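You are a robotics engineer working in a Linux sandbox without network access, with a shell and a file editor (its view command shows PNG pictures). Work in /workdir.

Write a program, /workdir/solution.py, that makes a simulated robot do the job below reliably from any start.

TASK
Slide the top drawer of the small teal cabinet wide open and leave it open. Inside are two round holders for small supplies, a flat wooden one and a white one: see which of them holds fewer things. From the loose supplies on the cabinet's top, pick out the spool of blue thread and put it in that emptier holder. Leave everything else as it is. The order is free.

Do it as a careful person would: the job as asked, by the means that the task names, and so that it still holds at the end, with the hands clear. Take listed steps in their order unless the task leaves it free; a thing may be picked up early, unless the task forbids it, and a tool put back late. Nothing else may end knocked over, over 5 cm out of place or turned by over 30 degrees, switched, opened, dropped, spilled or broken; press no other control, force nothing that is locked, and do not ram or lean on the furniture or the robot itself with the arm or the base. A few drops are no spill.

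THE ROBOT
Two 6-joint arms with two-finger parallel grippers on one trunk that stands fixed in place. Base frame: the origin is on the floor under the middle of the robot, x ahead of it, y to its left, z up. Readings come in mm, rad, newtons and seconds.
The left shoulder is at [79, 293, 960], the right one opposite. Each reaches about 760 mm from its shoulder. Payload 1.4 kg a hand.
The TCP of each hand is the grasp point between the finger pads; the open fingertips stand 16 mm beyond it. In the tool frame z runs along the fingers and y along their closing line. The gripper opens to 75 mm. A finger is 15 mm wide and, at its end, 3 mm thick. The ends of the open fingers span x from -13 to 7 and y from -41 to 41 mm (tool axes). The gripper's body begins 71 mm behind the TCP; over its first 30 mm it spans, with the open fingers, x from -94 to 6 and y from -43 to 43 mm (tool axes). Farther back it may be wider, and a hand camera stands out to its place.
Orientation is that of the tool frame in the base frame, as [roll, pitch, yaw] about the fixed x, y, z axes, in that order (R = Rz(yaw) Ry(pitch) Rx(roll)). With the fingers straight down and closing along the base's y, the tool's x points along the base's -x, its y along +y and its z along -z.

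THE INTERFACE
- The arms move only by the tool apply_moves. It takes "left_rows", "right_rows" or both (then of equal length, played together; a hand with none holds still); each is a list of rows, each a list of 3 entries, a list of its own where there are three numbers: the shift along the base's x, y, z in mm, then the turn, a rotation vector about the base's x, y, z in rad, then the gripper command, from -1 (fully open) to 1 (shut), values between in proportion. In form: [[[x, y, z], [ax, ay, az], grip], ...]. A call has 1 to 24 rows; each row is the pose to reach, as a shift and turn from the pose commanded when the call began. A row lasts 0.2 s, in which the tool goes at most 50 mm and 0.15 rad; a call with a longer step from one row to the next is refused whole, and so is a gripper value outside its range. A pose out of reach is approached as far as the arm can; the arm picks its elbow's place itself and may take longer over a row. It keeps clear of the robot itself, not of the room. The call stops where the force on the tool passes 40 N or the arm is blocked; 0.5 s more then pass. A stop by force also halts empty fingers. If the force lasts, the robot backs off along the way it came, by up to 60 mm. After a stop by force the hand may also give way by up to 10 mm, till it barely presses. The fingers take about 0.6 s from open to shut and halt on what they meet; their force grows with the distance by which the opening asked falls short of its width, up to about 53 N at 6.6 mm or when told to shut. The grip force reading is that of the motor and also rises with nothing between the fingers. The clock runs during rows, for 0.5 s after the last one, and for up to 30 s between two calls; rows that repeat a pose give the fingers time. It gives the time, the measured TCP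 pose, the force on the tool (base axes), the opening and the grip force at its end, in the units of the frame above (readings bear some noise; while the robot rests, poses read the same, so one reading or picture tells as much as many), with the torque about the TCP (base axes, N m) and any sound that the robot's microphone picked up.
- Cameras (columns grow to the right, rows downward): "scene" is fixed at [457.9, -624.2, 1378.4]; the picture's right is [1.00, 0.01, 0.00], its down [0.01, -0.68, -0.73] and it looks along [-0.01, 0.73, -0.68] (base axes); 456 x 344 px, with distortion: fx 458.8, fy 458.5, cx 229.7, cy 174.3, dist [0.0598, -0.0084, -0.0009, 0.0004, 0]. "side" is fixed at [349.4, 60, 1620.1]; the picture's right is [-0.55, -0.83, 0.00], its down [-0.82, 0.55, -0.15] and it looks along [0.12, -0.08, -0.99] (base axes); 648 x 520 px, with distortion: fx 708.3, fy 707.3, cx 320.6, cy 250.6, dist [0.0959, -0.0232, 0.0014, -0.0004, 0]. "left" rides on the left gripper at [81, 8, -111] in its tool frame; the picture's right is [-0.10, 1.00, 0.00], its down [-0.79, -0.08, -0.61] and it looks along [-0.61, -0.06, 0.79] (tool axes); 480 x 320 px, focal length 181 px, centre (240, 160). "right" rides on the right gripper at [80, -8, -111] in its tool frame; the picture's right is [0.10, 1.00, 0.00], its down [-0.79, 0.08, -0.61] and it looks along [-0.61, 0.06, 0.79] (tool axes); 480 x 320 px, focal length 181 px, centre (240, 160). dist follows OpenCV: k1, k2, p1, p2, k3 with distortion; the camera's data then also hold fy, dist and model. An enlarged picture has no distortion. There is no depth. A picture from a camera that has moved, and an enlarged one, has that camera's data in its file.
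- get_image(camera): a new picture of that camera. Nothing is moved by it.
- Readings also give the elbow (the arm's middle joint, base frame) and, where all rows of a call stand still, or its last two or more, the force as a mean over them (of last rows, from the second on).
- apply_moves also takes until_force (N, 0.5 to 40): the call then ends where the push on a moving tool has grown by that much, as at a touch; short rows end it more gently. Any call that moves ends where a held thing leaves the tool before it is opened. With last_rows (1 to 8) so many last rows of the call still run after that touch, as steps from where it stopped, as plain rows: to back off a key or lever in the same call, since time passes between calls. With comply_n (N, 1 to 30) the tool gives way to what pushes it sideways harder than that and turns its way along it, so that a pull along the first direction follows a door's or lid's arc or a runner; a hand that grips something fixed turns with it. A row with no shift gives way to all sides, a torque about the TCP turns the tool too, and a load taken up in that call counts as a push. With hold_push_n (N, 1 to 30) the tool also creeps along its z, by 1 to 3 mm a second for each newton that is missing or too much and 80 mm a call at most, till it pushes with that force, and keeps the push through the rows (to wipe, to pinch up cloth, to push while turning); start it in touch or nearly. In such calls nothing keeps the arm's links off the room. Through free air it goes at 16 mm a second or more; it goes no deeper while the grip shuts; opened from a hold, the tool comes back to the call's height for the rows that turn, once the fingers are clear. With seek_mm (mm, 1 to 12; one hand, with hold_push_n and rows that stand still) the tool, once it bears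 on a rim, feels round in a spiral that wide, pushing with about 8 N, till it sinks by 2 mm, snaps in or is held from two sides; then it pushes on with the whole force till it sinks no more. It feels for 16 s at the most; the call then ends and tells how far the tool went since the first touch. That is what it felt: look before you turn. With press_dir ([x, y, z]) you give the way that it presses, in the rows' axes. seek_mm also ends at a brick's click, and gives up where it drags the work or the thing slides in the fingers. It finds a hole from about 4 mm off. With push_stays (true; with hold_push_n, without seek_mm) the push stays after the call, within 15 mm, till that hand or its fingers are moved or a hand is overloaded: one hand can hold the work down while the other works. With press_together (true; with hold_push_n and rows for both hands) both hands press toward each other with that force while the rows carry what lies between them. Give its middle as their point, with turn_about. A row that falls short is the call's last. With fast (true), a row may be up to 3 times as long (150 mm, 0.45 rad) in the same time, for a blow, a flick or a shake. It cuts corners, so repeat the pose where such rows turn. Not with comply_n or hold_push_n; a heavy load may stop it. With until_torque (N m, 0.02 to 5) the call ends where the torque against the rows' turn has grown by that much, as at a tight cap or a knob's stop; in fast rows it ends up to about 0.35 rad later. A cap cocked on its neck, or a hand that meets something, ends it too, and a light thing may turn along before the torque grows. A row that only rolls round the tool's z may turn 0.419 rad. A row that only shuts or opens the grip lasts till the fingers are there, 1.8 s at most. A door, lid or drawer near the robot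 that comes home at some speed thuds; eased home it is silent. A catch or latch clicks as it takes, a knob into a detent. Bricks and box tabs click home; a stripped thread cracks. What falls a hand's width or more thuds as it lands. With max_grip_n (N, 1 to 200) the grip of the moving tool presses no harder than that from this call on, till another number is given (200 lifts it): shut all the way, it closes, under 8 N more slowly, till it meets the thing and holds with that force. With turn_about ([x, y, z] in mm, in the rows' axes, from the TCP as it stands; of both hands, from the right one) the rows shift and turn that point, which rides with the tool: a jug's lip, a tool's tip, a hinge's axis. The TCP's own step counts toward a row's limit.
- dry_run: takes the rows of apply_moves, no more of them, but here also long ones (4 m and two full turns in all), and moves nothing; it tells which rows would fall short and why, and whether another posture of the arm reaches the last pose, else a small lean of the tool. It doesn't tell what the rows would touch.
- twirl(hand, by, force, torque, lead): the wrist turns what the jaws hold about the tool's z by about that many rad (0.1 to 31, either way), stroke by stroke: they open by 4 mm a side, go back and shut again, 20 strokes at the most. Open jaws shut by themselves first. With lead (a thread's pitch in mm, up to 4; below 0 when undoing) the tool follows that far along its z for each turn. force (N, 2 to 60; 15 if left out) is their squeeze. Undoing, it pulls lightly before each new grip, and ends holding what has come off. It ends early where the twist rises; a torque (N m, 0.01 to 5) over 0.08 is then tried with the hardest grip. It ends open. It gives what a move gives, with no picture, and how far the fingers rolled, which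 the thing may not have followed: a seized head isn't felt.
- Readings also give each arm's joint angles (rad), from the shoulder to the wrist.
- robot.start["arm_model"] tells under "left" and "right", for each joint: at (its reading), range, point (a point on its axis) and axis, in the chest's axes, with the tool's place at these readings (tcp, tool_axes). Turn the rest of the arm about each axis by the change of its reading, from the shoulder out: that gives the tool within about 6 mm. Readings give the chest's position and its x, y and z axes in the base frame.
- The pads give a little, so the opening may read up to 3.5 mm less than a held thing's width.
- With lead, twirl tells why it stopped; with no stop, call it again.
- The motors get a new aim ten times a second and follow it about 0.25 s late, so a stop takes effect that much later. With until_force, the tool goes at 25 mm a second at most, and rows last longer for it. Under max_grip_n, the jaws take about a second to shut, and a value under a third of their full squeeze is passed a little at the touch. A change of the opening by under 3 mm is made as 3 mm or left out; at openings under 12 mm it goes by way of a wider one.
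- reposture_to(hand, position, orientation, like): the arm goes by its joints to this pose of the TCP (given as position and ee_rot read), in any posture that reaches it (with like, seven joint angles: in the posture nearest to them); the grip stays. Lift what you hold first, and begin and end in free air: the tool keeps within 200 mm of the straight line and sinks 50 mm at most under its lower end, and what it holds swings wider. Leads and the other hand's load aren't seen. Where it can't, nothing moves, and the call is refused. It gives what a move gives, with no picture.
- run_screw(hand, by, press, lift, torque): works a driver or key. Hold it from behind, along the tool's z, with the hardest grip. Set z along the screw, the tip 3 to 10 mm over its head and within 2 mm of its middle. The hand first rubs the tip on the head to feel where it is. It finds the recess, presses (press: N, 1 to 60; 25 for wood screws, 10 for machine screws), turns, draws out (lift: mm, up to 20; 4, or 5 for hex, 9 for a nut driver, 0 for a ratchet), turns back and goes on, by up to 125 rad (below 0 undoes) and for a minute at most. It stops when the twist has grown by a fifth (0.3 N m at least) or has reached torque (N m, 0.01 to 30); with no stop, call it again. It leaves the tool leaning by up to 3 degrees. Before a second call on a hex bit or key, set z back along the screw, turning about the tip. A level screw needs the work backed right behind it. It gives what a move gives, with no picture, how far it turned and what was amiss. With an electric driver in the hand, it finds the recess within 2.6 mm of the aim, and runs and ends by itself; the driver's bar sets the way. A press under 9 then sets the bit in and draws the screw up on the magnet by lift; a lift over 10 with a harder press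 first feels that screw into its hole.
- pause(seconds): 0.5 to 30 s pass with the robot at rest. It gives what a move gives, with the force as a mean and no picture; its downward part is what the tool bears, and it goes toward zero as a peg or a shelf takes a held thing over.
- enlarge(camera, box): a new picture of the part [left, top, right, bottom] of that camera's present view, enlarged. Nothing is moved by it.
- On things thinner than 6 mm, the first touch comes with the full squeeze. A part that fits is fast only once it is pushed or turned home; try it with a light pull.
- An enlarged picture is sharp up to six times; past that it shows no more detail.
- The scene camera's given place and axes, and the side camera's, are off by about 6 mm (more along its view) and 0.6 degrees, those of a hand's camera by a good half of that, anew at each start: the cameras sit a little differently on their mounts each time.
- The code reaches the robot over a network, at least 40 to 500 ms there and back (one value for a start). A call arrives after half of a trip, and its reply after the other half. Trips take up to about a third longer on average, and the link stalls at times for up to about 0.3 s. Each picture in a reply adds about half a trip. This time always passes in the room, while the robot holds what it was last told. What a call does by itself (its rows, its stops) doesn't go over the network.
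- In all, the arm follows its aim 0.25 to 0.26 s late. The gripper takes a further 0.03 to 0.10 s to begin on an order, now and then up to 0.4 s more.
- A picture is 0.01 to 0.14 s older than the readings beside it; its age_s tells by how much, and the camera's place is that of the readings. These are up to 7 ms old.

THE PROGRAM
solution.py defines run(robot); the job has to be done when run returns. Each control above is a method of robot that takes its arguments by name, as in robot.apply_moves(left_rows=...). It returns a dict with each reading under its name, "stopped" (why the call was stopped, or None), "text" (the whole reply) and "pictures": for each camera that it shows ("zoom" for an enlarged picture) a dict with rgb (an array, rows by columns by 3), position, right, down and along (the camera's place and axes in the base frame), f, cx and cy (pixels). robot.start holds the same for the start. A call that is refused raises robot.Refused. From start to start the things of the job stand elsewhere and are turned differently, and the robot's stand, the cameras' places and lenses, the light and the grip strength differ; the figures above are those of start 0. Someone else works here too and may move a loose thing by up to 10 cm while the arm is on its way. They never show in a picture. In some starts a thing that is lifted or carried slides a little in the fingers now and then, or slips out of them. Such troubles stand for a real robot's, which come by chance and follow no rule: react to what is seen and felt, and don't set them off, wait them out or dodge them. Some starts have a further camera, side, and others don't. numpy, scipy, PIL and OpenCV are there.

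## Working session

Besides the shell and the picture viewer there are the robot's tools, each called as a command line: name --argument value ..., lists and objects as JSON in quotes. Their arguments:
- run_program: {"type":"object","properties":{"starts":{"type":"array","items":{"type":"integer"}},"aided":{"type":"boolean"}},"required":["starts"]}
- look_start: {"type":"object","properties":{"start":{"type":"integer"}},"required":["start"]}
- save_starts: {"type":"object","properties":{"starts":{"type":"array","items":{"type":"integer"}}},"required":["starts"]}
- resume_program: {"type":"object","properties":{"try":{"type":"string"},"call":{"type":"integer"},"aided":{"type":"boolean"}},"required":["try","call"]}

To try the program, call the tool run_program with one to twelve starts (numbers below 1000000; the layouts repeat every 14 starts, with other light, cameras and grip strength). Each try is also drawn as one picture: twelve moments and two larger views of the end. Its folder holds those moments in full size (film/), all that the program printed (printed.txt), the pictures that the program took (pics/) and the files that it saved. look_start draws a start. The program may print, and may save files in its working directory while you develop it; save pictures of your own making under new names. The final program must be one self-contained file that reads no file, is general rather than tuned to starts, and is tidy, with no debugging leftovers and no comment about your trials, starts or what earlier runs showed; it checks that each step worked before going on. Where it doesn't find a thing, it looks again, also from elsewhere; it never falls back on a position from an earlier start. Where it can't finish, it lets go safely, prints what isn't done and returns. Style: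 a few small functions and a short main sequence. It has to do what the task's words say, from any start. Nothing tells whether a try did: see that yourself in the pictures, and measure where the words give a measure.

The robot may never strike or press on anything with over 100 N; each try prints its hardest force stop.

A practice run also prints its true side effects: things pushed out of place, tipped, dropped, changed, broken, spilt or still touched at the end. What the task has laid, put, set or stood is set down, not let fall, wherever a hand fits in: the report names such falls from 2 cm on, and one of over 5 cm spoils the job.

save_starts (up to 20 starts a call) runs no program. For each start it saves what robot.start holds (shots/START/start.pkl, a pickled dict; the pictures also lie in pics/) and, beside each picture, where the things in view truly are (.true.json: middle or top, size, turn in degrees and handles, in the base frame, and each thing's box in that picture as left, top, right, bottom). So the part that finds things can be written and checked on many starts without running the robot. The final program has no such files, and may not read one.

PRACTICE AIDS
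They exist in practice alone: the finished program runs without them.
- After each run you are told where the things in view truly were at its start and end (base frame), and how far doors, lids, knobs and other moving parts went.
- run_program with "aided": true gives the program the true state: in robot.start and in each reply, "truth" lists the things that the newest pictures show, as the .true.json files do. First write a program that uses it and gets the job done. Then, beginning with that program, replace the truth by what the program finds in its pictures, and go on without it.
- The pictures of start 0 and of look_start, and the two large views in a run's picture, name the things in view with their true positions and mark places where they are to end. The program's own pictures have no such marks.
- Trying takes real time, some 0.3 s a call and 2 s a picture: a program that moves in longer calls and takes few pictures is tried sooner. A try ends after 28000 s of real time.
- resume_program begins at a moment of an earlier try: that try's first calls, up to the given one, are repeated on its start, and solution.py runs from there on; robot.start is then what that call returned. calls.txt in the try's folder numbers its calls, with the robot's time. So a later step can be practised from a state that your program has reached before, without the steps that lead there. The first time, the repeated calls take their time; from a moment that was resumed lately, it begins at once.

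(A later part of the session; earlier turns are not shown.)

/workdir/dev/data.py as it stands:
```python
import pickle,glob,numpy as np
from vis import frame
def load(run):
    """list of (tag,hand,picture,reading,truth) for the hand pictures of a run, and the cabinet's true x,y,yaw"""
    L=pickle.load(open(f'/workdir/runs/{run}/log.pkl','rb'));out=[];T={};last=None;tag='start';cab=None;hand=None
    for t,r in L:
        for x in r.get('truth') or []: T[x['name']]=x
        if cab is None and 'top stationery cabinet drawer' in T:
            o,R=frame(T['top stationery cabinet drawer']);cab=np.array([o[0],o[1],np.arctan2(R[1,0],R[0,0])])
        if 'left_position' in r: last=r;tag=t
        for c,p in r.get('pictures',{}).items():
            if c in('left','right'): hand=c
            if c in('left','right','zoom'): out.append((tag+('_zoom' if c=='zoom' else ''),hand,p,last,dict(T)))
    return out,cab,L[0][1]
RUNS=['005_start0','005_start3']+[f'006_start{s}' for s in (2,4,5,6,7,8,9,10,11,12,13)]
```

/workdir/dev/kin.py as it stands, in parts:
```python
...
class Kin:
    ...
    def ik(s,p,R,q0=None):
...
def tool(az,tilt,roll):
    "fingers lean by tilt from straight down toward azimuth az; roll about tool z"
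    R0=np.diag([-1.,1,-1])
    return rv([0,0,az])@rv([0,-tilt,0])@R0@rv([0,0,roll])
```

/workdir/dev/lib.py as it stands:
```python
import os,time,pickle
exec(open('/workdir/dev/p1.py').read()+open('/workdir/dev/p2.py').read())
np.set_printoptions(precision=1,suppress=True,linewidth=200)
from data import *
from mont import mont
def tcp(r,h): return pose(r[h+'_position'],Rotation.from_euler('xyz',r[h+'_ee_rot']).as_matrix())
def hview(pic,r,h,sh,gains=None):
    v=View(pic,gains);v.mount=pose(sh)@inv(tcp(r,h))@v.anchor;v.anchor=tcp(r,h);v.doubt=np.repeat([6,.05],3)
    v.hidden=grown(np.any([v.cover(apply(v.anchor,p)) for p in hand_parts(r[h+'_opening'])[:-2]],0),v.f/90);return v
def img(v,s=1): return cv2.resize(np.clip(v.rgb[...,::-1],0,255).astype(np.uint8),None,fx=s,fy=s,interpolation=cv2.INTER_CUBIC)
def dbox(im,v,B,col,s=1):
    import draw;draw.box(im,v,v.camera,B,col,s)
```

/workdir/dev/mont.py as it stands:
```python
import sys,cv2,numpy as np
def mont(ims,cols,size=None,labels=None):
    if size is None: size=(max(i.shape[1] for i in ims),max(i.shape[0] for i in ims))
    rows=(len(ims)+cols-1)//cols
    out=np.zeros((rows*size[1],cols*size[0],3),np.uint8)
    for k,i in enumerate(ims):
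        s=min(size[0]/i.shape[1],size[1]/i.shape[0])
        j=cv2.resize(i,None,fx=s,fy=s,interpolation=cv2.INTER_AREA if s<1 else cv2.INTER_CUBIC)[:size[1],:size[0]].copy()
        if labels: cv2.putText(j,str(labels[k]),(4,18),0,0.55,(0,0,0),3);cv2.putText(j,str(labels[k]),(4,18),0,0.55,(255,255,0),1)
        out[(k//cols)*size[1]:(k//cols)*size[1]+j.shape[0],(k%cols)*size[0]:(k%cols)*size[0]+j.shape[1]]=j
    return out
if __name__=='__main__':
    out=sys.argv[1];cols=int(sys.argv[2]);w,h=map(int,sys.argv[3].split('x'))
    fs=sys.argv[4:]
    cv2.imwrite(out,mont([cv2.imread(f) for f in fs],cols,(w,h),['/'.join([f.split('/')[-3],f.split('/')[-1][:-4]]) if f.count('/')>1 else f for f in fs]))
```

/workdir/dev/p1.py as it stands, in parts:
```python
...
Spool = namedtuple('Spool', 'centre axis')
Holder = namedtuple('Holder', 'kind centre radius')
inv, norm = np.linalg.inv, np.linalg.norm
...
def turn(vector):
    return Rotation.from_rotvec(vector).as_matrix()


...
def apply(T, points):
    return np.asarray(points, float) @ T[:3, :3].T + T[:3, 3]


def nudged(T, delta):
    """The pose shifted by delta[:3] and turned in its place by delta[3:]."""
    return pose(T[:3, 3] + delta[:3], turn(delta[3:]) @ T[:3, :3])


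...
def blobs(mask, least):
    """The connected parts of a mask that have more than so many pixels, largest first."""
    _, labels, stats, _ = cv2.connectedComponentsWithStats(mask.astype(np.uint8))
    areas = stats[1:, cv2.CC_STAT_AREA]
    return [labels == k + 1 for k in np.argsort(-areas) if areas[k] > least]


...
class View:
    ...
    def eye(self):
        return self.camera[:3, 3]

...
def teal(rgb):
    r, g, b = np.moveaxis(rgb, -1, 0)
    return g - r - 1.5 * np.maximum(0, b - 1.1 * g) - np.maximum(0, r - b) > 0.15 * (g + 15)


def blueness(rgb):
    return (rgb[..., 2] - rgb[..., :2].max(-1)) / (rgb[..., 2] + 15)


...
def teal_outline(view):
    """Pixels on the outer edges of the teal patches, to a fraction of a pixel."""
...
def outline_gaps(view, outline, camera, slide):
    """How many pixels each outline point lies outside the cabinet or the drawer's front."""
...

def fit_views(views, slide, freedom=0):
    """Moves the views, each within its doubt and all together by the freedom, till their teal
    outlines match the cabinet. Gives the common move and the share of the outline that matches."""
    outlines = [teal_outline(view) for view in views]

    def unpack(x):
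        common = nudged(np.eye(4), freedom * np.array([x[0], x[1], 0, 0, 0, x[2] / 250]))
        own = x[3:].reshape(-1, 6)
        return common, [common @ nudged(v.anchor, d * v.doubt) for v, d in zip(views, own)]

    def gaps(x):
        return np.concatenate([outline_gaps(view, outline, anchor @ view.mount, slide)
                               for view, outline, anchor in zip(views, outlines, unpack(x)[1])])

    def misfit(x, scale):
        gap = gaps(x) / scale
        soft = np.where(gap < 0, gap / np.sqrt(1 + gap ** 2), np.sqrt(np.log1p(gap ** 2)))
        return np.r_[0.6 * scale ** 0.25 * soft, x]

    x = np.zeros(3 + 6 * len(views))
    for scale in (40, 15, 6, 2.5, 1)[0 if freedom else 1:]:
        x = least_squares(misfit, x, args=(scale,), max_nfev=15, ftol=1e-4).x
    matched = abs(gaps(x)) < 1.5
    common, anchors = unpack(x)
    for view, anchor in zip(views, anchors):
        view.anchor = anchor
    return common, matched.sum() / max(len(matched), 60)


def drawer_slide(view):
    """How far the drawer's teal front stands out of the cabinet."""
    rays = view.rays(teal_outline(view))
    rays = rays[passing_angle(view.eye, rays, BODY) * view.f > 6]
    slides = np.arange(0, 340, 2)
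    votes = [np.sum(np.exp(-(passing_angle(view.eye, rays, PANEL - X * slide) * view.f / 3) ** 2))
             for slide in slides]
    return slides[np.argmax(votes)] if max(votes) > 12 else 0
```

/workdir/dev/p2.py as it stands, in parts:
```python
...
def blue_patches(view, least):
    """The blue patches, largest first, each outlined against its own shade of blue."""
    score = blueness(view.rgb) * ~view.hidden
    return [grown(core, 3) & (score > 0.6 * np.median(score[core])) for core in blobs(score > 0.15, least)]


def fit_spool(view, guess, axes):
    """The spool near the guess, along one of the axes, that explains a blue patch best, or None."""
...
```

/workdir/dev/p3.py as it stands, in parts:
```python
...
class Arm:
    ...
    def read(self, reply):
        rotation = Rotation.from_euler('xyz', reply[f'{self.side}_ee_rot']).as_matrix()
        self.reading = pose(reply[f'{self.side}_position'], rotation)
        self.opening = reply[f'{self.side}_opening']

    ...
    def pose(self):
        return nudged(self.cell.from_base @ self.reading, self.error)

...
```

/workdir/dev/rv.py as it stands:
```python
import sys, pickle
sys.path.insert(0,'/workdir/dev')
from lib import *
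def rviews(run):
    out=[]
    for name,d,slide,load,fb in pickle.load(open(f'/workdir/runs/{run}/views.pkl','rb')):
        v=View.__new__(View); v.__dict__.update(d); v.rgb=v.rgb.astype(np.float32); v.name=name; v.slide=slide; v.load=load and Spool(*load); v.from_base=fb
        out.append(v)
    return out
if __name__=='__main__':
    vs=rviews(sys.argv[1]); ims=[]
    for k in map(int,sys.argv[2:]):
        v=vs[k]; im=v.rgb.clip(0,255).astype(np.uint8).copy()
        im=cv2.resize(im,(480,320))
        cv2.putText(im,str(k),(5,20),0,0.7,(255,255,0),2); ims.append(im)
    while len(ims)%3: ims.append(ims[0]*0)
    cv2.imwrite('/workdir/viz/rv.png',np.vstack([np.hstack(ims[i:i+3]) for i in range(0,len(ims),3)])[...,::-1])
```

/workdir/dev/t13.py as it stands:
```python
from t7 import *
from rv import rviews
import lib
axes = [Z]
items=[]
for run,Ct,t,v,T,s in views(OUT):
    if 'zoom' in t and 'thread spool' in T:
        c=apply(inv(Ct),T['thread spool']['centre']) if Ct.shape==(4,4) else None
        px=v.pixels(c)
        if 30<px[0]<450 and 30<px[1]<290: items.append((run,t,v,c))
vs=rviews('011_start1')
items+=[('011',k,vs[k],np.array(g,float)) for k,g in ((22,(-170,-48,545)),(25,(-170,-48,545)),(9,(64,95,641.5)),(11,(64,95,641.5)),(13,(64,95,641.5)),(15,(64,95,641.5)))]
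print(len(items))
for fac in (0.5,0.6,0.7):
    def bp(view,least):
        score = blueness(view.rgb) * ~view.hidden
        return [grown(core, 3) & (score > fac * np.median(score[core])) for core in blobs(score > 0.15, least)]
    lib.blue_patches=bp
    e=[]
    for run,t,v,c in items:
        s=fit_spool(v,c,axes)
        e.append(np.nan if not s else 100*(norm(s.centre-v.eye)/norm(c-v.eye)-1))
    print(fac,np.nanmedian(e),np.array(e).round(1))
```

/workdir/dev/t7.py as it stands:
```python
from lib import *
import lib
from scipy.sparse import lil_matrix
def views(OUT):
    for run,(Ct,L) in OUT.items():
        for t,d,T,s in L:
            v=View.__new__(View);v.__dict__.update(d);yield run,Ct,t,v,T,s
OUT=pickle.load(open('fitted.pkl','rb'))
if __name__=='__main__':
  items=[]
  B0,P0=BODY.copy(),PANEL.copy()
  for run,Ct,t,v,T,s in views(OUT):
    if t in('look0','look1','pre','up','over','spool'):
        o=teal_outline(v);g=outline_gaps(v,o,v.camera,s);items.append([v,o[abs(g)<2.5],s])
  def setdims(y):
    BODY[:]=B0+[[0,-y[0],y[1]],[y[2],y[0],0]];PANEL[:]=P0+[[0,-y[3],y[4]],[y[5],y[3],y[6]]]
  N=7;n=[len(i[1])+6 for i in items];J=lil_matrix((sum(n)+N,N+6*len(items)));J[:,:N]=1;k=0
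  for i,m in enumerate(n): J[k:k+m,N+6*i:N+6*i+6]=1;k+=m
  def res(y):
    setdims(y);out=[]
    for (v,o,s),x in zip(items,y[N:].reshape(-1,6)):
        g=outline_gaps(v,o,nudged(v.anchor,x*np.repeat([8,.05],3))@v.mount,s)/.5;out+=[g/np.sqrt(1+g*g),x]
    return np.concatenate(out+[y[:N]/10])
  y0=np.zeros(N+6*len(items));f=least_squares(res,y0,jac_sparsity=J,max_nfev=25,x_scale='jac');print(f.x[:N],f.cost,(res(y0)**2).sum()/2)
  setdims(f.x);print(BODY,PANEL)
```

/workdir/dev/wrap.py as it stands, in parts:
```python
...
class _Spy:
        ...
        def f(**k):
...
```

```bash
cd /workdir/runs; cat > ../dev/tt.sh <<'E'
# usage: tt.sh run from_pattern [n]
awk -v p="$2" '$0~p{f=1} f' /workdir/runs/$1/trace.txt | head -${3:-60} | sed -e 's/  */ /g' -e 's/\. /./g' -e 's/=> fit_views .*100.\]>,/fit /' | cut -c1-170
E
sh ../dev/tt.sh 012_start20 '^ pick_up' 135 | grep -v '^ \.[0-9]' 
```

```text
 pick_up right Spool[[ 96.3 -63.1 641.4], [0.0.1.]] 
 plan_grasp right Spool[[ 96.3 -63.1 641.4], [0.0.1.]] 
 .{'right hand would fall short': 'row 1, 2, 3, 4, 5, 6, 7, 8, 9, 10, 11, 12, 13, 14, 15, 16, 17, 18, 19, 20 (row 1: the arm is stretched; short by 156.0 mm and 0.40'}
 => reaches [False,False,False,False,False,False,False,False] 
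 .{'right hand would fall short': 'row 1, 2, 3, 4, 5, 6, 7, 8, 9, 10, 11, 12, 13, 14, 15, 16, 17, 18, 19, 20 (row 1: the arm is stretched; short by 156.0 mm and 0.41'}
 => reaches [False,False,False,False,False,False,False,False] 
 .{'right hand would fall short': 'row 1, 2, 3, 4, 5, 6, 7, 8, 9, 10, 11, 12, 13, 14, 15, 16, 17, 18 (row 1: the arm is stretched; short by 155.0 mm and 0.419 rad; a'}
 => reaches [False,False,False,False,False,False,False,False] 
 .{'right hand would fall short': 'row 1, 2, 3, 4, 5, 6, 7, 8, 9, 10, 11, 12, 13, 14, 15, 16, 17, 18 (row 1: the arm is stretched; short by 155.0 mm and 0.506 rad; n'}
 => reaches [False,False,False,False,False,False,False,False] 
 .{'right hand would fall short': 'row 1, 2, 3, 4, 5, 6, 7, 8, 9, 10 (row 1: the arm is stretched; short by 155.0 mm and 0.471 rad; no clear posture reaches the last'}
 => reaches [False,False,False,False,False,False,False,False] 
 .{'right hand would fall short': 'row 1, 2, 3, 4, 5, 6, 7, 8, 9, 10, 11, 12, 13, 14, 15, 16, 17, 18 (row 1: the arm is stretched; short by 154.0 mm and 0.611 rad; n'}
 => reaches [False,False,False,False,False,False,False,False] 
 .{'right hand would fall short': 'row 1, 2, 3, 4 (row 1: the arm is stretched; short by 153.0 mm and 0.576 rad; no clear posture reaches the last pose from here)'}
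 => reaches [False,False,False,False] 
 => [<[ 95.-63.4 646.9] z[ 74.20.-64.]>,55] 
 move right <[ 43.2 -77.3 711.9] z[ 74.20.-64.]> 150 
 => True at <[ 41.3 -77.6 710.3] z[ 74.18.-65.]> open 55.1
 T spool [ 93.-59.6 641.] 0 277.2
 fit 0.62] 
 => look View err [-2.3 -2.5 1.7 -2.4 -1.3 -0.4] pose <[ 41.2 -76.4 710.1] z[ 73.17.-66.]> #15
 spot_spool right View 
 => zoom View #16
 => fit_spool Spool[[ 94.9 -61.8 642.3], [0.0.1.]] 
 => Spool[[ 95.6 -61.6 642.], [0.0.1.]] 
 move right <[ 68.4 -68.9 669.9] z[ 74.20.-64.]> 60 
 => True at <[ 67.7 -67.671.7] z[ 74.20.-64.]> open 55.1
 move right <[ 68.4 -68.9 669.9] z[ 74.20.-64.]> 60 
 => True at <[ 69.6 -67.670.5] z[ 74.20.-64.]> open 55.1
 move right <[ 68.4 -68.9 669.9] z[ 74.20.-64.]> 60 
 => True at <[ 70.1 -68.1 670.3] z[ 74.20.-64.]> open 55.1
 T spool [ 93.-59.6 641.] 0 277.2
 fit 0.49] 
 => look View err [-1.4 -1.2.2 -2.7 -1.2 -0.4] pose <[ 71.4 -66.8 670.2] z[ 74.20.-64.]> #17
 spot_spool right View 
 => zoom View #18
 => fit_spool Spool[[ 99.8 -60.1 641.2], [0.0.1.]] 
 => Spool[[ 99.7 -60.1 641.3], [0.0.1.]] 
 move right <[ 98.4 -60.5 646.7] z[ 74.20.-64.]> 60 
 => True at <[ 97.7 -62.5 648.6] z[ 74.19.-64.]> open 55.1
 move right <[ 98.4 -60.5 646.7] z[ 74.20.-64.]> 60 
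 => True at <[ 99.-61.2 645.7] z[ 74.19.-64.]> open 55.1
 => set_fingers None at <[ 99.4 -61.5 645.2] z[ 74.20.-64.]> open 24.8
 move right <[ 99.4 -61.5 685.2] z[ 74.20.-64.]> {'speed': 50}
 => True at <[ 94.4 -63.7 669.7] z[ 73.19.-66.]> open 24.8
 => True 
 set_down Cell white 
 plan_release right [-173.-49.523.] 48.69 
 .{}
 => reaches [True,True,True,True,True] 
 .{}
 => reaches [True] 
 => <[-172.6 -49.1 551.5] z[ 54.-14.-83.]> 
 move right <[ 94.4 -63.7 669.7] z[ 73.19.-66.]> 80 
 => True at <[ 94.4 -63.8 669.8] z[ 73.19.-66.]> open 24.8
 move right <[-172.6 -49.1 669.7] z[ 54.-14.-83.]> 80 
 => True at <[-171.-49.7 672.5] z[ 56.-14.-82.]> open 24.8
 move right <[-172.6 -49.1 626.5] z[ 54.-14.-83.]> 80 
 => True at <[-172.6 -49.9 634.8] z[ 54.-15.-83.]> open 24.8
 T spool [-175.-49.8 635.] 15 n dish [-158.1 -43.8 526.] 0 277.2
 fit 0.82] 
 => look View err [-12.5 -7.7 -2.2 -3.1 -2.7 0.4] pose <[-183.9 -56.629.7] z[ 57.-15.-81.]> #19
 => zoom View #20
 => find_holder Holder[white, [-185.-51.539.], 53] 
 plan_release right [-185.-51.523.] 48.69 
 .{}
 => reaches [True,True,True,True,True] 
 => <[-184.6 -51.551.5] z[ 55.0.-83.]> 
 move right <[-184.6 -51.626.5] z[ 55.0.-83.]> 80 
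 => True at <[-183.7 -47.2 628.2] z[ 55.-1.-84.]> open 24.8
 T spool [-176.1 -40.9 632.] 17 n dish [-158.1 -43.8 526.] 0 277.2
 fit 0.80] 
 => look View err [-15.2 -3.4 -1.2 -1.9 -2.4 1.4] pose <[-186.3 -42.8 628.8] z[ 54.2.-84.]> #21
 => zoom View #22
 => find_holder Holder[white, [-185.-48.539.], 53] 
 plan_release right [-185.-48.523.] 48.69 
 .{}
 => reaches [True,True,True,True,True] 
 => <[-184.2 -48.552.] z[ 48.0.-88.]> 
 move right <[-184.2 -48.587.] z[ 48.0.-88.]> 80 
 => True at <[-182.1 -47.1 588.9] z[ 49.1.-87.]> open 24.8
 T spool [-171.1 -44.8 592.] 21 n dish [-158.1 -43.8 526.] 0 277.2
 fit 0.83] 
 => look View err [-12.3 -5.6 -0.9 -3.4 -3.5 0.] pose <[-179.2 -49.588.8] z[ 50.-3.-86.]> #23
 => zoom View #24
 => find_holder None 
 move right <[-184.2 -48.564.] z[ 48.0.-88.]> 60 
 => True at <[-186.8 -50.7 563.4] z[ 47.-1.-88.]> open 24.8
 move right <[-184.2 -48.564.] z[ 48.0.-88.]> 60 
 => True at <[-183.7 -47.9 564.] z[ 48.-0.-88.]> open 24.8
 move right <[-184.2 -48.550.] z[ 48.0.-88.]> {'speed': 20}
 => True at <[-184.7 -48.8 550.6] z[ 47.-0.-88.]> open 24.8
 let_go right 
 => set_fingers None at <[-182.5 -46.7 550.6] z[ 49.1.-87.]> open 47.8
 move right <[-182.5 -46.7 595.6] z[ 49.1.-87.]> {'speed': 60}
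 => True at <[-186.9 -50.4 587.1] z[ 48.-0.-88.]> open 47.8
 search_drawer Cell 
 move right <[-110.-15.790.] z[ 0.0.-100.]> 150 
 => False at <[-117.9 -21.764.1] z[ 6.-4.-100.]> open 74.8
 T spool [-184.1 -43.9 545.] 0 n dish [-158.1 -43.8 526.] 0 277.2
 fit 0.58] 
 => look View err [-13.6 -3.8 1.4 -1.4 -2.1.3] pose <[-118.7 -19.4 767.] z[ 4.-1.-100.]> #25
 => find_holder None 
 => find_holder Holder[wooden, [-176.55.539.], 42] 
 spot_spool right View 
 => zoom View #26
 => fit_spool None 
 move right <[-20.-10.780.] z[ 17.-0.-98.]> 150 
 => False at <[-117.5 -18.5 767.3] z[ 4.-1.-100.]> open 74.8
 T spool [-184.1 -43.9 545.] 0 n dish [-158.1 -43.8 526.] 0 277.2
 fit 0.55] 
 => look View err [-13.9 -3.7 1.4 -1.5 -2.1.4] pose <[-117.5 -18.8 766.9] z[ 4.-1.-100.]> #27
 => find_holder None 
 => find_holder Holder[wooden, [-176.55.539.], 42] 
```

```bash
cd /workdir/runs; sh ../dev/tt.sh 012_start20 '^ pull_handle' 200 | grep -E 'T |look View|find_holder|^ => +[0-9]|push_front|pull_h|set_fingers|False at|park' | head -40; grep -m3 'out of reach' 012_start20/trace.txt; cd ..; python3 dev/rv.py 012_start20 19 20 21 23 24 25
```

```text
 pull_handle Cell 0 
 T spool [ 93.-59.6 641.] 0 0.0
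 => look View err [-2.2 7.-0.1 0.1 2.7 0.8] pose <[-43.24.620.6] z[ 48.-15.-86.]> #1
 => set_fingers None at <[ -1.8 12.553.6] z[ 49.-15.-86.]> open 11.6
 => set_fingers None at <[-306.3 15.9 549.1] z[ 22.-11.-97.]> open 34.0
 => False at <[-308.17.554.7] z[ 22.-10.-97.]> open 34.0
 T spool [ 93.-59.6 641.] 0 n dish [-158.1 -43.8 526.] 0 277.2
 => look View err [-6.5 4.8 3.9 -0.6 3.4 0.7] pose <[-122.12.8 801.4] z[ -2.-0.-100.]> #2
 => 296 
 T spool [ 93.-59.6 641.] 0 n dish [-158.1 -43.8 526.] 0 277.2
 => look View err [-6.5 4.2 2.6 -0.6 3.5 0.5] pose <[-111.4 13.7 789.] z[ -1.-1.-100.]> #3
 => find_holder Holder[white, [-173.-49.539.], 53] 
 => find_holder Holder[wooden, [-174.51.539.], 42] 
 T spool [ 93.-59.6 641.] 0 n dish [-158.1 -43.8 526.] 0 277.2
 => look View err [-7.1 5.-1.4 -0.2 1.8 0.1] pose <[-100.2 42.1 823.8] z[ 37.5.-93.]> #6
 T spool [ 93.-59.6 641.] 0 277.2
 => look View err [-1.6.9 -4.9 0.5 1.6 -0.] pose <[-90.4 -47.5 790.7] z[ 64.4.-77.]> #9
 park left 
 T spool [ 93.-59.6 641.] 0 n dish [-158.1 -43.8 526.] 0 277.2
 => look View err [-12.1 -2.3 3.3 -2.2 -2.4 0.9] pose <[-116.6 -44.4 847.2] z[ 41.-2.-91.]> #11
 T spool [ 93.-59.6 641.] 0 277.2
 => look View err [-2.-3.6 0.6 -3.-2.2 0.5] pose <[-87.5 51.1 779.8] z[ 67.3.-74.]> #13
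 T spool [ 93.-59.6 641.] 0 277.2
 => look View err [-2.3 -2.5 1.7 -2.4 -1.3 -0.4] pose <[ 41.2 -76.4 710.1] z[ 73.17.-66.]> #15
 T spool [ 93.-59.6 641.] 0 277.2
 => look View err [-1.4 -1.2.2 -2.7 -1.2 -0.4] pose <[ 71.4 -66.8 670.2] z[ 74.20.-64.]> #17
 => set_fingers None at <[ 99.4 -61.5 645.2] z[ 74.20.-64.]> open 24.8
 T spool [-175.-49.8 635.] 15 n dish [-158.1 -43.8 526.] 0 277.2
 => look View err [-12.5 -7.7 -2.2 -3.1 -2.7 0.4] pose <[-183.9 -56.629.7] z[ 57.-15.-81.]> #19
 => find_holder Holder[white, [-185.-51.539.], 53] 
 T spool [-176.1 -40.9 632.] 17 n dish [-158.1 -43.8 526.] 0 277.2
 => look View err [-15.2 -3.4 -1.2 -1.9 -2.4 1.4] pose <[-186.3 -42.8 628.8] z[ 54.2.-84.]> #21
 => find_holder Holder[white, [-185.-48.539.], 53] 
     . 38.0 F [3.3, -1.5, -5.4]  ["left hand out of reach, approached as far as the arm can: row 2 (row 2: the arm would meet the robot's body; short by 12.0 mm and 0.0 rad)"]
     . 120.8 F [-3.2, -3.6, 0.9]  ["right hand out of reach, approached as far as the arm can: row 12 (row 12: the arm can't take that pose from this posture; short by 3.0 mm and 0.017 rad)"]
     . 123.3 F [-1.2, -0.6, 0.7]  ["right hand out of reach, approached as far as the arm can: row 1 (row 1: the arm can't take that pose from this posture; short by 22.0 mm and 0.07 rad)"]
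```

View /workdir/viz/rv.png

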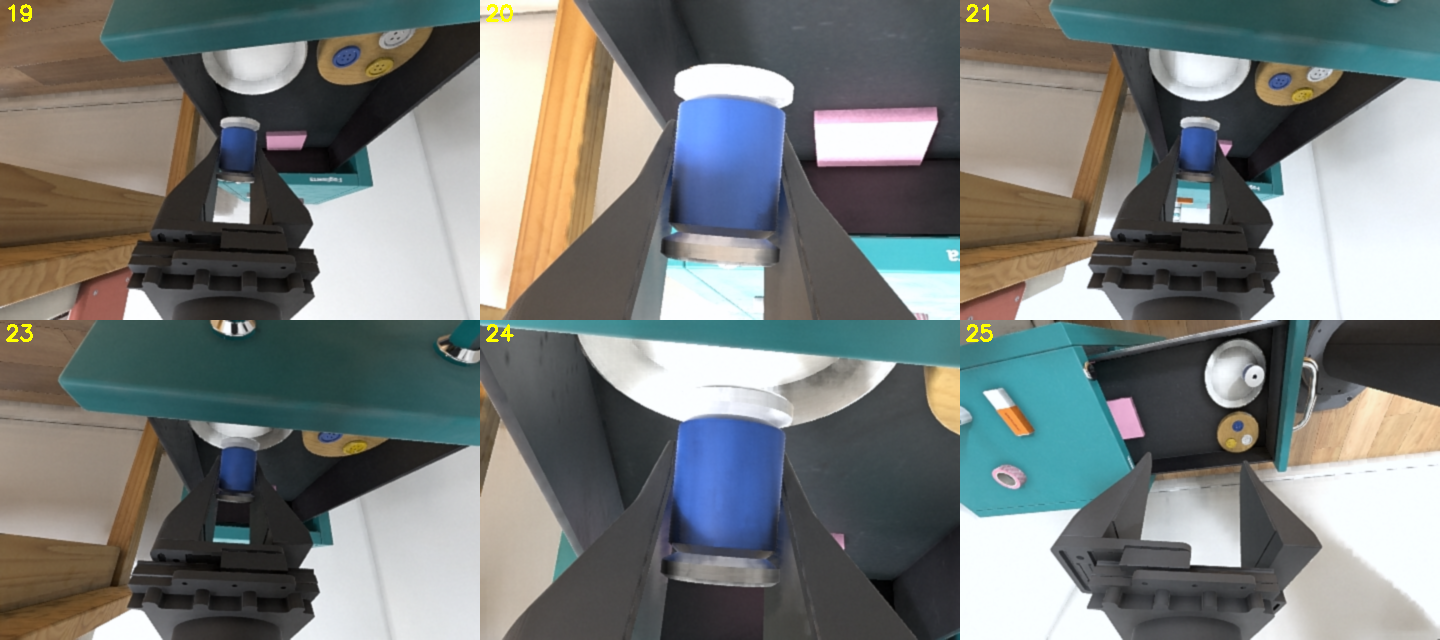

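```bash
cd /workdir/runs; python3 - <<'E'
import pickle,numpy as np
s=pickle.load(open('/workdir/shots/1/start.pkl','rb'))
for h in ('left','right'):
    m=s['arm_model'][h]
    print(h,[(j['at'],j['range']) for j in (m['joints'] if 'joints' in m else m) ] if not isinstance(m,dict) or 'joints' in m else m)
print([k for k in s])
E
sh ../dev/tt.sh 012_start21 '^ search_drawer' 200 | grep -E 'T |look View|find_holder|fit_spool|False at|out of reach|^ move' | head -40; grep -c 'out of reach' 012*/trace.txt; grep -E '^ => +[0-9]' 012*/trace.txt | tr '\n' ' '
```

```text
left {'at': [0.31538, 0.32533, 0.0, 1.78931, 1.01892, 1.56312, 0.31643], 'range': [[-2.58309, 3.01942], [-1.53589, 2.05949], [0.0, 0.0], [0.03491, 3.05433], [-1.53589, 1.53589], [0.03491, 3.10669], [-2.05949, 2.05949]], 'point': [[60.0, 300.0, -40.9], [79.0, 293.8, 0.0], [79.0, 293.8, 0.0], [159.2, 267.6, 250.2], [388.0, 192.9, 174.7], [426.2, 180.5, 101.1], [388.8, 192.4, 65.5]], 'axis': [[0.0, 0.0, -1.0], [0.3102, 0.9507, 0.0], [0.0, 0.0, 0.0], [0.3102, 0.9507, 0.0], [0.3102, 0.9507, 0.0], [0.9506, -0.3102, 0.008], [-0.0053, 0.0098, 0.9999]], 'slides': [False, False, False, False, False, False, False], 'tcp': [345.5, 191.1, -65.8], 'tool_axes': [[-1.0, -0.0009, -0.0052], [-0.0009, 1.0, -0.0098], [0.0053, -0.0098, -0.9999]]}
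right {'at': [0.44209, 0.51557, 0.0, 1.55683, 1.06727, 1.56399, 0.44209], 'range': [[-2.58309, 3.01942], [-1.53589, 2.05949], [0.0, 0.0], [0.03491, 3.05433], [-1.53589, 1.53589], [0.03491, 3.10669], [-2.05949, 2.05949]], 'point': [[60.0, -300.0, -40.9], [78.1, -291.4, 0.0], [78.1, -291.4, 0.0], [195.7, -235.7, 229.7], [416.0, -131.5, 164.5], [451.8, -114.5, 90.6], [416.1, -131.2, 55.2]], 'axis': [[0.0, 0.0, 1.0], [-0.4279, 0.9038, 0.0], [0.0, 0.0, 0.0], [-0.4279, 0.9038, 0.0], [-0.4279, 0.9038, 0.0], [-0.9038, -0.4279, -0.002], [-0.0011, 0.0069, -1.0]], 'slides': [False, False, False, False, False, False, False], 'tcp': [371.9, -130.3, -75.8], 'tool_axes': [[-1.0, 0.0, 0.0011], [0.0, 1.0, 0.0069], [-0.0011, 0.0069, -1.0]]}
['stopped', 'text', 'time', 'left_position', 'left_ee_rot', 'left_ft_force', 'left_moment', 'left_opening', 'left_gripper_force', 'left_joint angles', 'left_elbow', 'right_position', 'right_ee_rot', 'right_ft_force', 'right_moment', 'right_opening', 'right_gripper_force', 'right_joint angles', 'right_elbow', 'chest position', 'chest axes', 'pictures', 'arm_model']
 move right <[-110.-15.790.] z[ 0.0.-100.]> 150 
 T spool [-70.6 -11.5 545.] 0 n dish [-64.3 -12.2 526.] 0 302.8
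 => look View err [ 7.6 -4.8 1.2 3.4 -3.3 -1.1] pose <[-108.9 -19.2 787.5] z[ 9.-0.-100.]> #21
 => find_holder Holder[white, [-56.-15.539.], 51] 
 => find_holder Holder[wooden, [-180.54.539.], 42] 
 => fit_spool None 
 move right <[-20.-10.780.] z[ 17.-0.-98.]> 150 
 T spool [-70.6 -11.5 545.] 0 n dish [-64.3 -12.2 526.] 0 302.8
 => look View err [ 6.9 -4.1.3 3.4 -3.-0.5] pose <[-22.4 -4.8 785.9] z[ 17.2.-98.]> #23
 => find_holder Holder[white, [-56.-14.539.], 51] 
 => find_holder Holder[wooden, [-181.55.539.], 42] 
 => fit_spool None 
 move right <[-190.-10.770.] z[ 0.0.-100.]> 150 
 T spool [-70.6 -11.5 545.] 0 n dish [-64.3 -12.2 526.] 0 302.8
 => look View err [ 8.4 -4.4 0.7 3.7 -2.8 -0.8] pose <[-184.3 -12.2 766.] z[ -1.-0.-100.]> #25
 => find_holder Holder[white, [-56.-16.539.], 51] 
 => find_holder Holder[wooden, [-180.54.539.], 42] 
 => fit_spool None 
 => fit_spool Spool[[-16.9.421.2], [0.0.1.]] 
 move right <[-100.-40.840.] z[ 37.0.-93.]> 150 
 T spool [-70.6 -11.5 545.] 0 n dish [-64.3 -12.2 526.] 0 302.8
 => look View err [ 7.7 -5.3.3 3.5 -2.9 -0.4] pose <[-104.7 -38.7 841.6] z[ 35.2.-94.]> #28
 => fit_spool None 
 => fit_spool Spool[[ 1.3 29.7 338.2], [0.0.1.]] 
 move right <[-100.50.780.] z[ 64.0.-77.]> 150 
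 T spool [-70.6 -11.5 545.] 0 n dish [-64.3 -12.2 526.] 0 302.8
 => look View err [ 2.8 -2.3 7.7 3.5 -2.6 -0.7] pose <[-100.9 53.7 789.3] z[ 62.6.-78.]> #31
 move right <[-100.9 53.7 889.3] z[ 62.6.-78.]> 
 move right <[-159.7 -14.3 960.] z[ 12.12.-98.]> 
012_start14/trace.txt:3
012_start16/trace.txt:1
012_start17/trace.txt:0
012_start18/trace.txt:2
012_start19/trace.txt:1
012_start20/trace.txt:3
012_start21/trace.txt:1
012_start14/trace.txt: =>  236  012_start14/trace.txt: =>  302  012_start14/trace.txt: =>  302  012_start16/trace.txt: =>  274  012_start16/trace.txt: =>  300  012_start16/trace.txt: =>  300  012_start17/trace.txt: =>  196  012_start17/trace.txt: =>  304  012_start17/trace.txt: =>  304  012_start18/trace.txt: =>  294  012_start18/trace.txt: =>  294  012_start19/trace.txt: =>  198  012_start19/trace.txt: =>  300  012_start19/trace.txt: =>  300  012_start20/trace.txt: =>  296  012_start21/trace.txt: =>  252  012_start21/trace.txt: =>  300  
```

```bash
cd /workdir; grep -h -B1 'out of reach' runs/012*/trace.txt | sed -e 's/  */ /g' -e 's/hand out of reach, approached as far as the arm can//' | cut -c1-190; python3 dev/rv.py 012_start21 21 22 26 27 29 30
```

```text
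 move right <[-256. -17.2 599.2] z[ 24. 10. -97.]> {'speed': 60}
 . 33.8 F [0.6, 0.3, -3.6] ["right : row 5 (row 5: the arm would meet the robot's body; short by 6.0 mm and 0.0 rad)"]
--
 move left <[-20. 10. 780.] z[ 17. 0. -98.]> 150 
 . 118.1 F [-3.8, 3.8, 1.5] ["left : row 2 (row 2: the arm can't take that pose from this posture; short by 11.0 mm and 0.017 rad)"]
--
 move left <[-112.3 12. 896.1] z[ 0. -1. -100.]> 
 . 125.7 F [-7.6, 8.3, -2.3] ['left : row 4 (row 4: joint 4 at its end (1 is at the shoulder); short by 9.0 mm and 0.0 rad)']
--
 move left <[-296.4 18.2 601.9] z[ 24. -11. -96.]> {'speed': 60}
 . 32.4 F [0.2, -0.7, -4.6] ["left : row 4 (row 4: the arm would meet the robot's body; short by 8.0 mm and 0.0 rad)"]
--
 move left <[-316.1 18.4 598.8] z[ 24. -8. -97.]> {'speed': 60}
 . 38.6 F [1.9, -1.5, -4.1] ["left : row 3 (row 3: the arm would meet the robot's body; short by 5.0 mm and 0.0 rad)"]
--
 move left <[-112.5 14.6 878.4] z[ -2. 0. -100.]> 
 . 136.1 F [-2.8, 0.4, 0.4] ['left : row 3 (row 3: joint 4 at its end (1 is at the shoulder); short by 25.0 mm and 0.0 rad)']
--
 move right <[-216.3 -18.5 599.6] z[ 24. 8. -97.]> {'speed': 60}
 . 30.2 F [2.3, 0.3, -3.9] ["right : row 4 (row 4: the arm would meet the robot's body; short by 6.0 mm and 0.0 rad)"]
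--
 move left <[-317.3 21.3 597.6] z[ 22. -11. -97.]> {'speed': 60}
 . 38.0 F [3.3, -1.5, -5.4] ["left : row 2 (row 2: the arm would meet the robot's body; short by 12.0 mm and 0.0 rad)"]
--
 move right <[-110. -15. 790.] z[ 0. 0. -100.]> 150 
 . 120.8 F [-3.2, -3.6, 0.9] ["right : row 12 (row 12: the arm can't take that pose from this posture; short by 3.0 mm and 0.017 rad)"]
--
 move right <[-20. -10. 780.] z[ 17. -0. -98.]> 150 
 . 123.3 F [-1.2, -0.6, 0.7] ["right : row 1 (row 1: the arm can't take that pose from this posture; short by 22.0 mm and 0.07 rad)"]
--
 move right <[-273.8 -22.4 605.6] z[ 25. 9. -96.]> {'speed': 60}
 . 34.3 F [5.7, -3.7, -3.2] ["right : row 2 (row 2: the arm would meet the robot's body; short by 4.0 mm and 0.0 rad)"]
```

View /workdir/viz/rv.png

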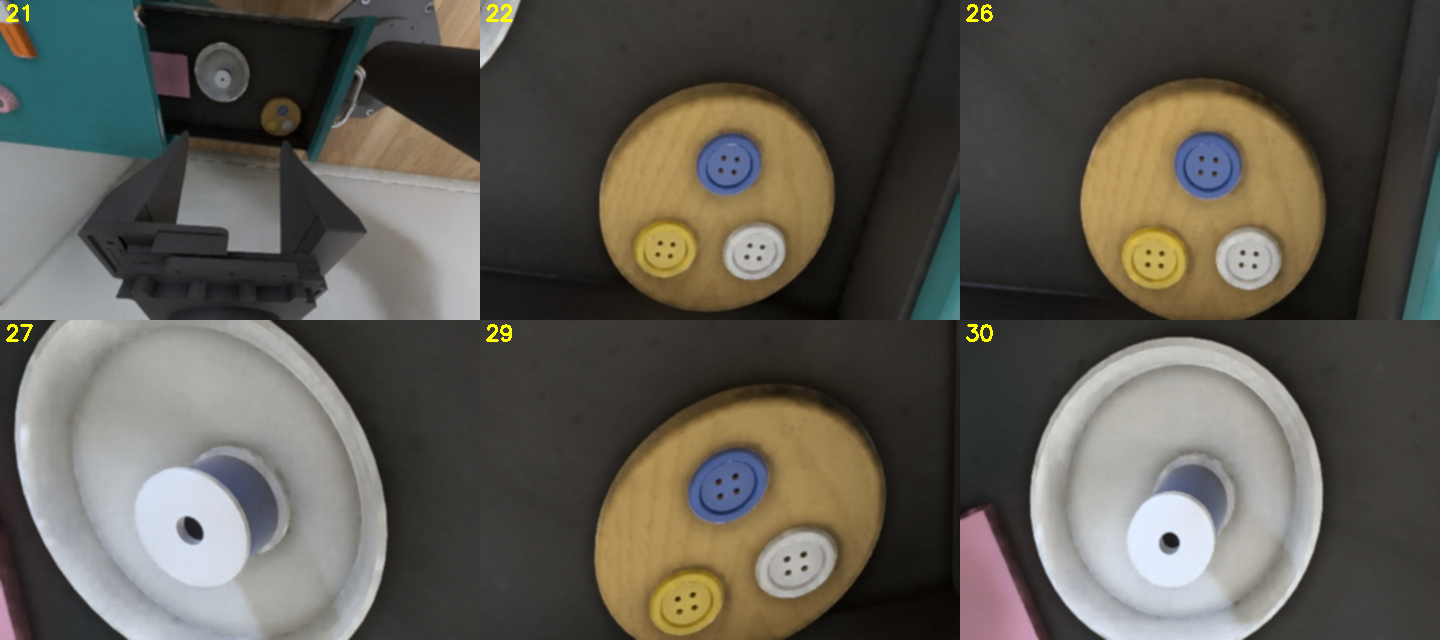

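```bash
cd /workdir/dev; cat kin.py | head -40; python3 - <<'E'
p=open('p1.py').read()
a=p.index('def fit_views'); b=p.index('def drawer_slide')
p=p[:a]+'''def fit_views(views, slide, freedom=0, play=0):
    """Moves the views, each within its doubt and all together by the freedom, and the drawer by
    the play, till the teal outlines match the cabinet."""
    outlines = [teal_outline(view) for view in views]

    def unpack(x):
        common = nudged(np.eye(4), freedom * np.array([x[0], x[1], 0, 0, 0, x[2] / 250]))
        own = x[4:].reshape(-1, 6)
        return common, [common @ nudged(v.anchor, d * v.doubt) for v, d in zip(views, own)]

    def gaps(x):
        return np.concatenate([outline_gaps(view, outline, anchor @ view.mount, slide + play * x[3])
                               for view, outline, anchor in zip(views, outlines, unpack(x)[1])])

    def misfit(x, scale):
        gap = gaps(x) / scale
        soft = np.where(gap < 0, gap / np.sqrt(1 + gap ** 2), np.sqrt(np.log1p(gap ** 2)))
        return np.r_[0.6 * scale ** 0.25 * soft, x]

    x = np.zeros(4 + 6 * len(views))
    for scale in (40, 15, 6, 2.5, 1)[0 if freedom else 1:]:
        x = least_squares(misfit, x, args=(scale,), max_nfev=15, ftol=1e-4).x
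    matched = abs(gaps(x)) < 1.5
    common, anchors = unpack(x)
    for view, anchor in zip(views, anchors):
        view.anchor = anchor
    return Fit(matched.sum() / max(len(matched), 60), common, slide + play * x[3])


'''+p[b:]
p=p.replace("Holder = namedtuple(","Fit = namedtuple('Fit', 'match common_move slide')\nHolder = namedtuple(")
open('p1.py','w').write(p)
E
cat > t14.py <<'E'
from rv import *
import lib,re
for run,k in (('012_start21',27),('012_start21',30),('011_start1',22),('011_start1',25)):
    v=rviews(run)[k]; s=blueness(v.rgb); c=blobs(s>0.15,20)[0]
    print(run,k,c.sum(),np.median(s[c]).round(3),[int(next(b for b in blobs(s>t,20) if (b&c).any()).sum()) for t in (0.12,0.1,0.08,0.06)])
for st,true in ((14,296.9),(16,296.6),(17,298.5),(18,285.1),(19,296.5),(20,277.2),(21,302.8)):
    run=f'012_start{st}'; vs=rviews(run); T=open(f'/workdir/runs/{run}/trace.txt').read()
    errs={int(m[2]):np.array(m[1].split(),float)/np.repeat([1,57.3],3) for m in re.finditer(r'err \[(.*?)\].*#(\d+)',T)}
    out=[]
    for k,v in enumerate(vs):
        if v.name=='look' and v.slide>270 and v.anchor[2,3]>750 and abs(v.anchor[2,2])>0.9:
            v.doubt=np.repeat([6,0.05],3)
            s0=drawer_slide(v); f=fit_views([v],s0,play=30); out.append(f'{k}:{f.slide-true:.0f}({f.match:.2f})')
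    print(st,*out)
E
python3 t14.py
```

```text
import numpy as np,pickle
from scipy.spatial.transform import Rotation as Rot
from scipy.optimize import least_squares
def rv(v): return Rot.from_rotvec(v).as_matrix()
class Kin:
    def __init__(s,start,hand):
        m=start['arm_model'][hand]; s.at=np.array(m['at']); s.rng=np.array(m['range'])
        s.c=np.array(start['chest position'])
        s.pt=np.array(m['point'])+s.c; s.ax=np.array(m['axis']); s.tcp=np.array(m['tcp'])+s.c; s.R=np.array(m['tool_axes']).T
        s.free=[0,1,3,4,5,6]
    def fk(s,q):
        R=np.eye(3);t=np.zeros(3);pts=[]
        for i in range(7):
            pts.append(R@s.pt[i]+t)
            if i==2: continue
            r=rv(s.ax[i]/np.linalg.norm(s.ax[i])*(q[i]-s.at[i]))
            t=t+R@(s.pt[i]-r@s.pt[i]);R=R@r
        return R@s.tcp+t,R@s.R,np.array(pts)
    def ik(s,p,R,q0=None):
        q0=s.at if q0 is None else q0
        def full(x):
            q=np.zeros(7);q[s.free]=x;return q
        def res(x):
            a,b,_=s.fk(full(x));return np.r_[a-p,300*Rot.from_matrix(b@R.T).as_rotvec()]
        lo,hi=s.rng[s.free].T
        r=least_squares(res,np.clip(q0[s.free],lo+1e-3,hi-1e-3),bounds=(lo,hi),max_nfev=40)
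        q=full(r.x);return q,np.linalg.norm(r.fun),np.minimum(r.x-lo,hi-r.x)
def tool(az,tilt,roll):
    "fingers lean by tilt from straight down toward azimuth az; roll about tool z"
    R0=np.diag([-1.,1,-1])
    return rv([0,0,az])@rv([0,-tilt,0])@R0@rv([0,0,roll])
012_start21 27 1461 0.182 [2385, 2807, 3145, 5161]
012_start21 30 701 0.185 [1238, 1530, 1831, 5333]
011_start1 22 3021 0.248 [3228, 3355, 3484, 3608]
011_start1 25 1852 0.226 [2047, 2181, 2331, 2513]
14 4:2(0.51) 5:2(0.46) 8:3(0.64) 12:3(0.64) 24:2(0.52) 26:1(0.54) 28:4(0.49) 31:1(0.52)
16 2:-27(0.52) 4:1(0.58) 5:1(0.57) 8:1(0.64) 21:2(0.52) 24:1(0.58)
17 4:2(0.52) 5:2(0.53) 8:1(0.62) 21:3(0.57) 24:3(0.57)
18 2:6(0.48) 3:4(0.46) 6:3(0.64) 14:3(0.62) 29:5(0.51) 32:4(0.57)
19 4:3(0.49) 5:2(0.46) 8:3(0.65) 20:2(0.59) 22:0(0.52) 25:3(0.50)
20 2:4(0.55) 3:5(0.53) 6:3(0.64) 11:5(0.64) 25:12(0.58) 27:14(0.57) 29:6(0.50) 31:7(0.62)
21 4:2(0.48) 5:1(0.51) 8:2(0.60) 21:-2(0.43) 23:1(0.52) 25:0(0.52) 28:2(0.61)
```

```bash
cd /workdir/dev; cat > t15.py <<'E'
from lib import *
import kin
s=pickle.load(open('/workdir/shots/1/start.pkl','rb'))
K={h:kin.Kin(s,h) for h in('left','right')}
LAY=[(570,10,0,'left'),(570,10,0,'right'),(570,-40,0,'left'),(570,-40,0,'right'),(470,10,0,'left'),(470,-40,0,'right'),(431,304,45,'left'),(410,-396,-45,'right')]
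for place in [((-100, 40, 840), 22, 60),((-100, 40, 820), 28, 60),((-100, -50, 780), 40, 0),((-110,15,790),0,90),((-110,15,750),0,90),((-110,15,750),10,90),((-110,20,750),15,80),((-30,35,690),10,90),((-30,35,690),20,90),((-190,35,680),0,90),((-190,35,680),5,90)]:
    out=[]
    for x,y,a,h in LAY:
        sg=1 if h=='left' else -1
        p,t,r=place; T=pose([x,y,0],turn(Z*np.radians(a)))@tool(np.multiply(p,[1,sg,1]),0,t,r*sg)
        q,e,m=K[h].ik(T[:3,3],T[:3,:3]); out.append(f'{"X" if e>2 else " "}j{m.argmin()+1}:{np.degrees(m.min()):3.0f}')
    print(f'{str(place):32}',*out)
E
python3 t15.py
```

```text
((-100, 40, 840), 22, 60)         j4: 47  j4: 44  j4: 39  j4: 51  j4: 55  j4: 58  j3: 46  j3: 36
((-100, 40, 820), 28, 60)         j4: 60  j4: 57  j4: 52  j4: 64  j4: 66  j3: 60  j3: 42  j3: 29
((-100, -50, 780), 40, 0)         j5: 61  j5: 60  j5: 59  j5: 62  j5: 56  j5: 57  j6: 49  j3: 33
((-110, 15, 790), 0, 90)          j4: 20  j4: 13 Xj4:  5  j4: 26  j4: 38  j4: 41  j4: 53  j3: 47
((-110, 15, 750), 0, 90)          j4: 26  j4: 20 Xj4:  9  j4: 32  j4: 44  j4: 48  j3: 55  j3: 45
((-110, 15, 750), 10, 90)         j4: 44  j4: 40  j4: 33  j4: 48  j4: 56  j4: 60  j3: 50  j3: 38
((-110, 20, 750), 15, 80)         j4: 51  j4: 47  j4: 41  j4: 55  j4: 62  j4: 66  j3: 47  j3: 35
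((-30, 35, 690), 10, 90)          j3: 27 Xj3: 12 Xj3: 12  j2: 40  j2: 56  j2: 59  j3: 56  j3: 50
((-30, 35, 690), 20, 90)          j2: 44  j2: 41  j3: 29  j2: 49  j2: 60  j2: 63  j3: 50  j3: 42
((-190, 35, 680), 0, 90)          j4: 54  j4: 51  j4: 46  j4: 58  j4: 66  j3: 61  j3: 42  j3: 29
((-190, 35, 680), 5, 90)          j2: 60  j2: 57  j4: 52  j2: 63  j3: 64  j3: 57  j3: 41  j3: 27
```

```bash
cd /workdir/dev; python3 - <<'E'
p=open('p2.py').read()
p=p.replace("score = blueness(view.rgb) * ~view.hidden","score = blueness(view.rgb) * ~(view.hidden | teal(view.rgb))").replace("blobs(score > 0.15, least)","blobs(score > 0.12, least)")
open('p2.py','w').write(p)
E
cat > t16.py <<'E'
from rv import *
import lib,sys,glob
def held(v):
    L=v.load; g=apply(v.anchor,L.centre)
    ax=[v.anchor[:3,:3]@turn(Y*a)@L.axis for a in np.radians(sorted(np.arange(-60,61,5),key=abs))]
    s=fit_spool(v,g,ax)
    if not s: return None
    c=apply(inv(v.anchor),s.centre); a=s.axis@v.anchor[:3,:3]
    return c-L.centre, round(np.degrees(np.cross(L.axis,a)[1]))
for run in sorted(glob.glob('/workdir/runs/'+sys.argv[1]+'*')):
    vs=rviews(run.split('/')[-1])
    print(run[-8:],[ (k,held(v)) for k,v in enumerate(vs) if v.load and v.name=='zoom'])
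E
python3 t16.py 012 | sed 's/array//g'; sed -i 's/for fac in (0.5,0.6,0.7)/for fac in (0.6,)/; s/    lib.blue_patches=bp//' t13.py; python3 t13.py
```

```text
_start14 [(21, (([-7.18, -1.12,  9.85]), 5)), (23, (([-5.6 , -1.37,  6.78]), 5))]
_start16 [(18, (([ 0.34, -0.06, -1.57]), 0)), (20, (([-4.36, -0.52,  6.53]), 5))]
_start17 [(18, (([ 0.81,  0.06, -1.42]), 0)), (20, (([  9.7 ,   3.07, -21.49]), -15))]
_start18 [(24, (([-1.15, -0.43,  2.8 ]), 0)), (26, (([-1.29, -0.46,  3.73]), 5)), (28, (([-0.42, -0.39,  0.97]), 0))]
_start19 [(17, (([ 0.46,  0.06, -1.77]), 0)), (19, (([-0.3 ,  0.25, -0.82]), 0))]
_start20 [(20, (([-2.79,  0.43,  1.77]), 0)), (22, (([-3.08,  0.37,  2.31]), 0)), (24, (([-3.66,  0.47,  3.16]), 0))]
_start21 [(18, (([-2.61,  0.31,  5.43]), 5)), (20, (([ 0.72, -0.05, -1.23]), 0))]
28
0.6 -0.3753918497759967 [-9.1 -0.1 -1.2 -1.4 -0.4 -0.1  0.3 -0.6 -6.7  2.1 -1.  -0.8 -0.3 -0.6 -0.4 -6.3 -0.3 -0.2 -1.8 -1.6  0.6  1.2  8.8  9.4 -0.1 -0.3 -0.4 -0.7]
```

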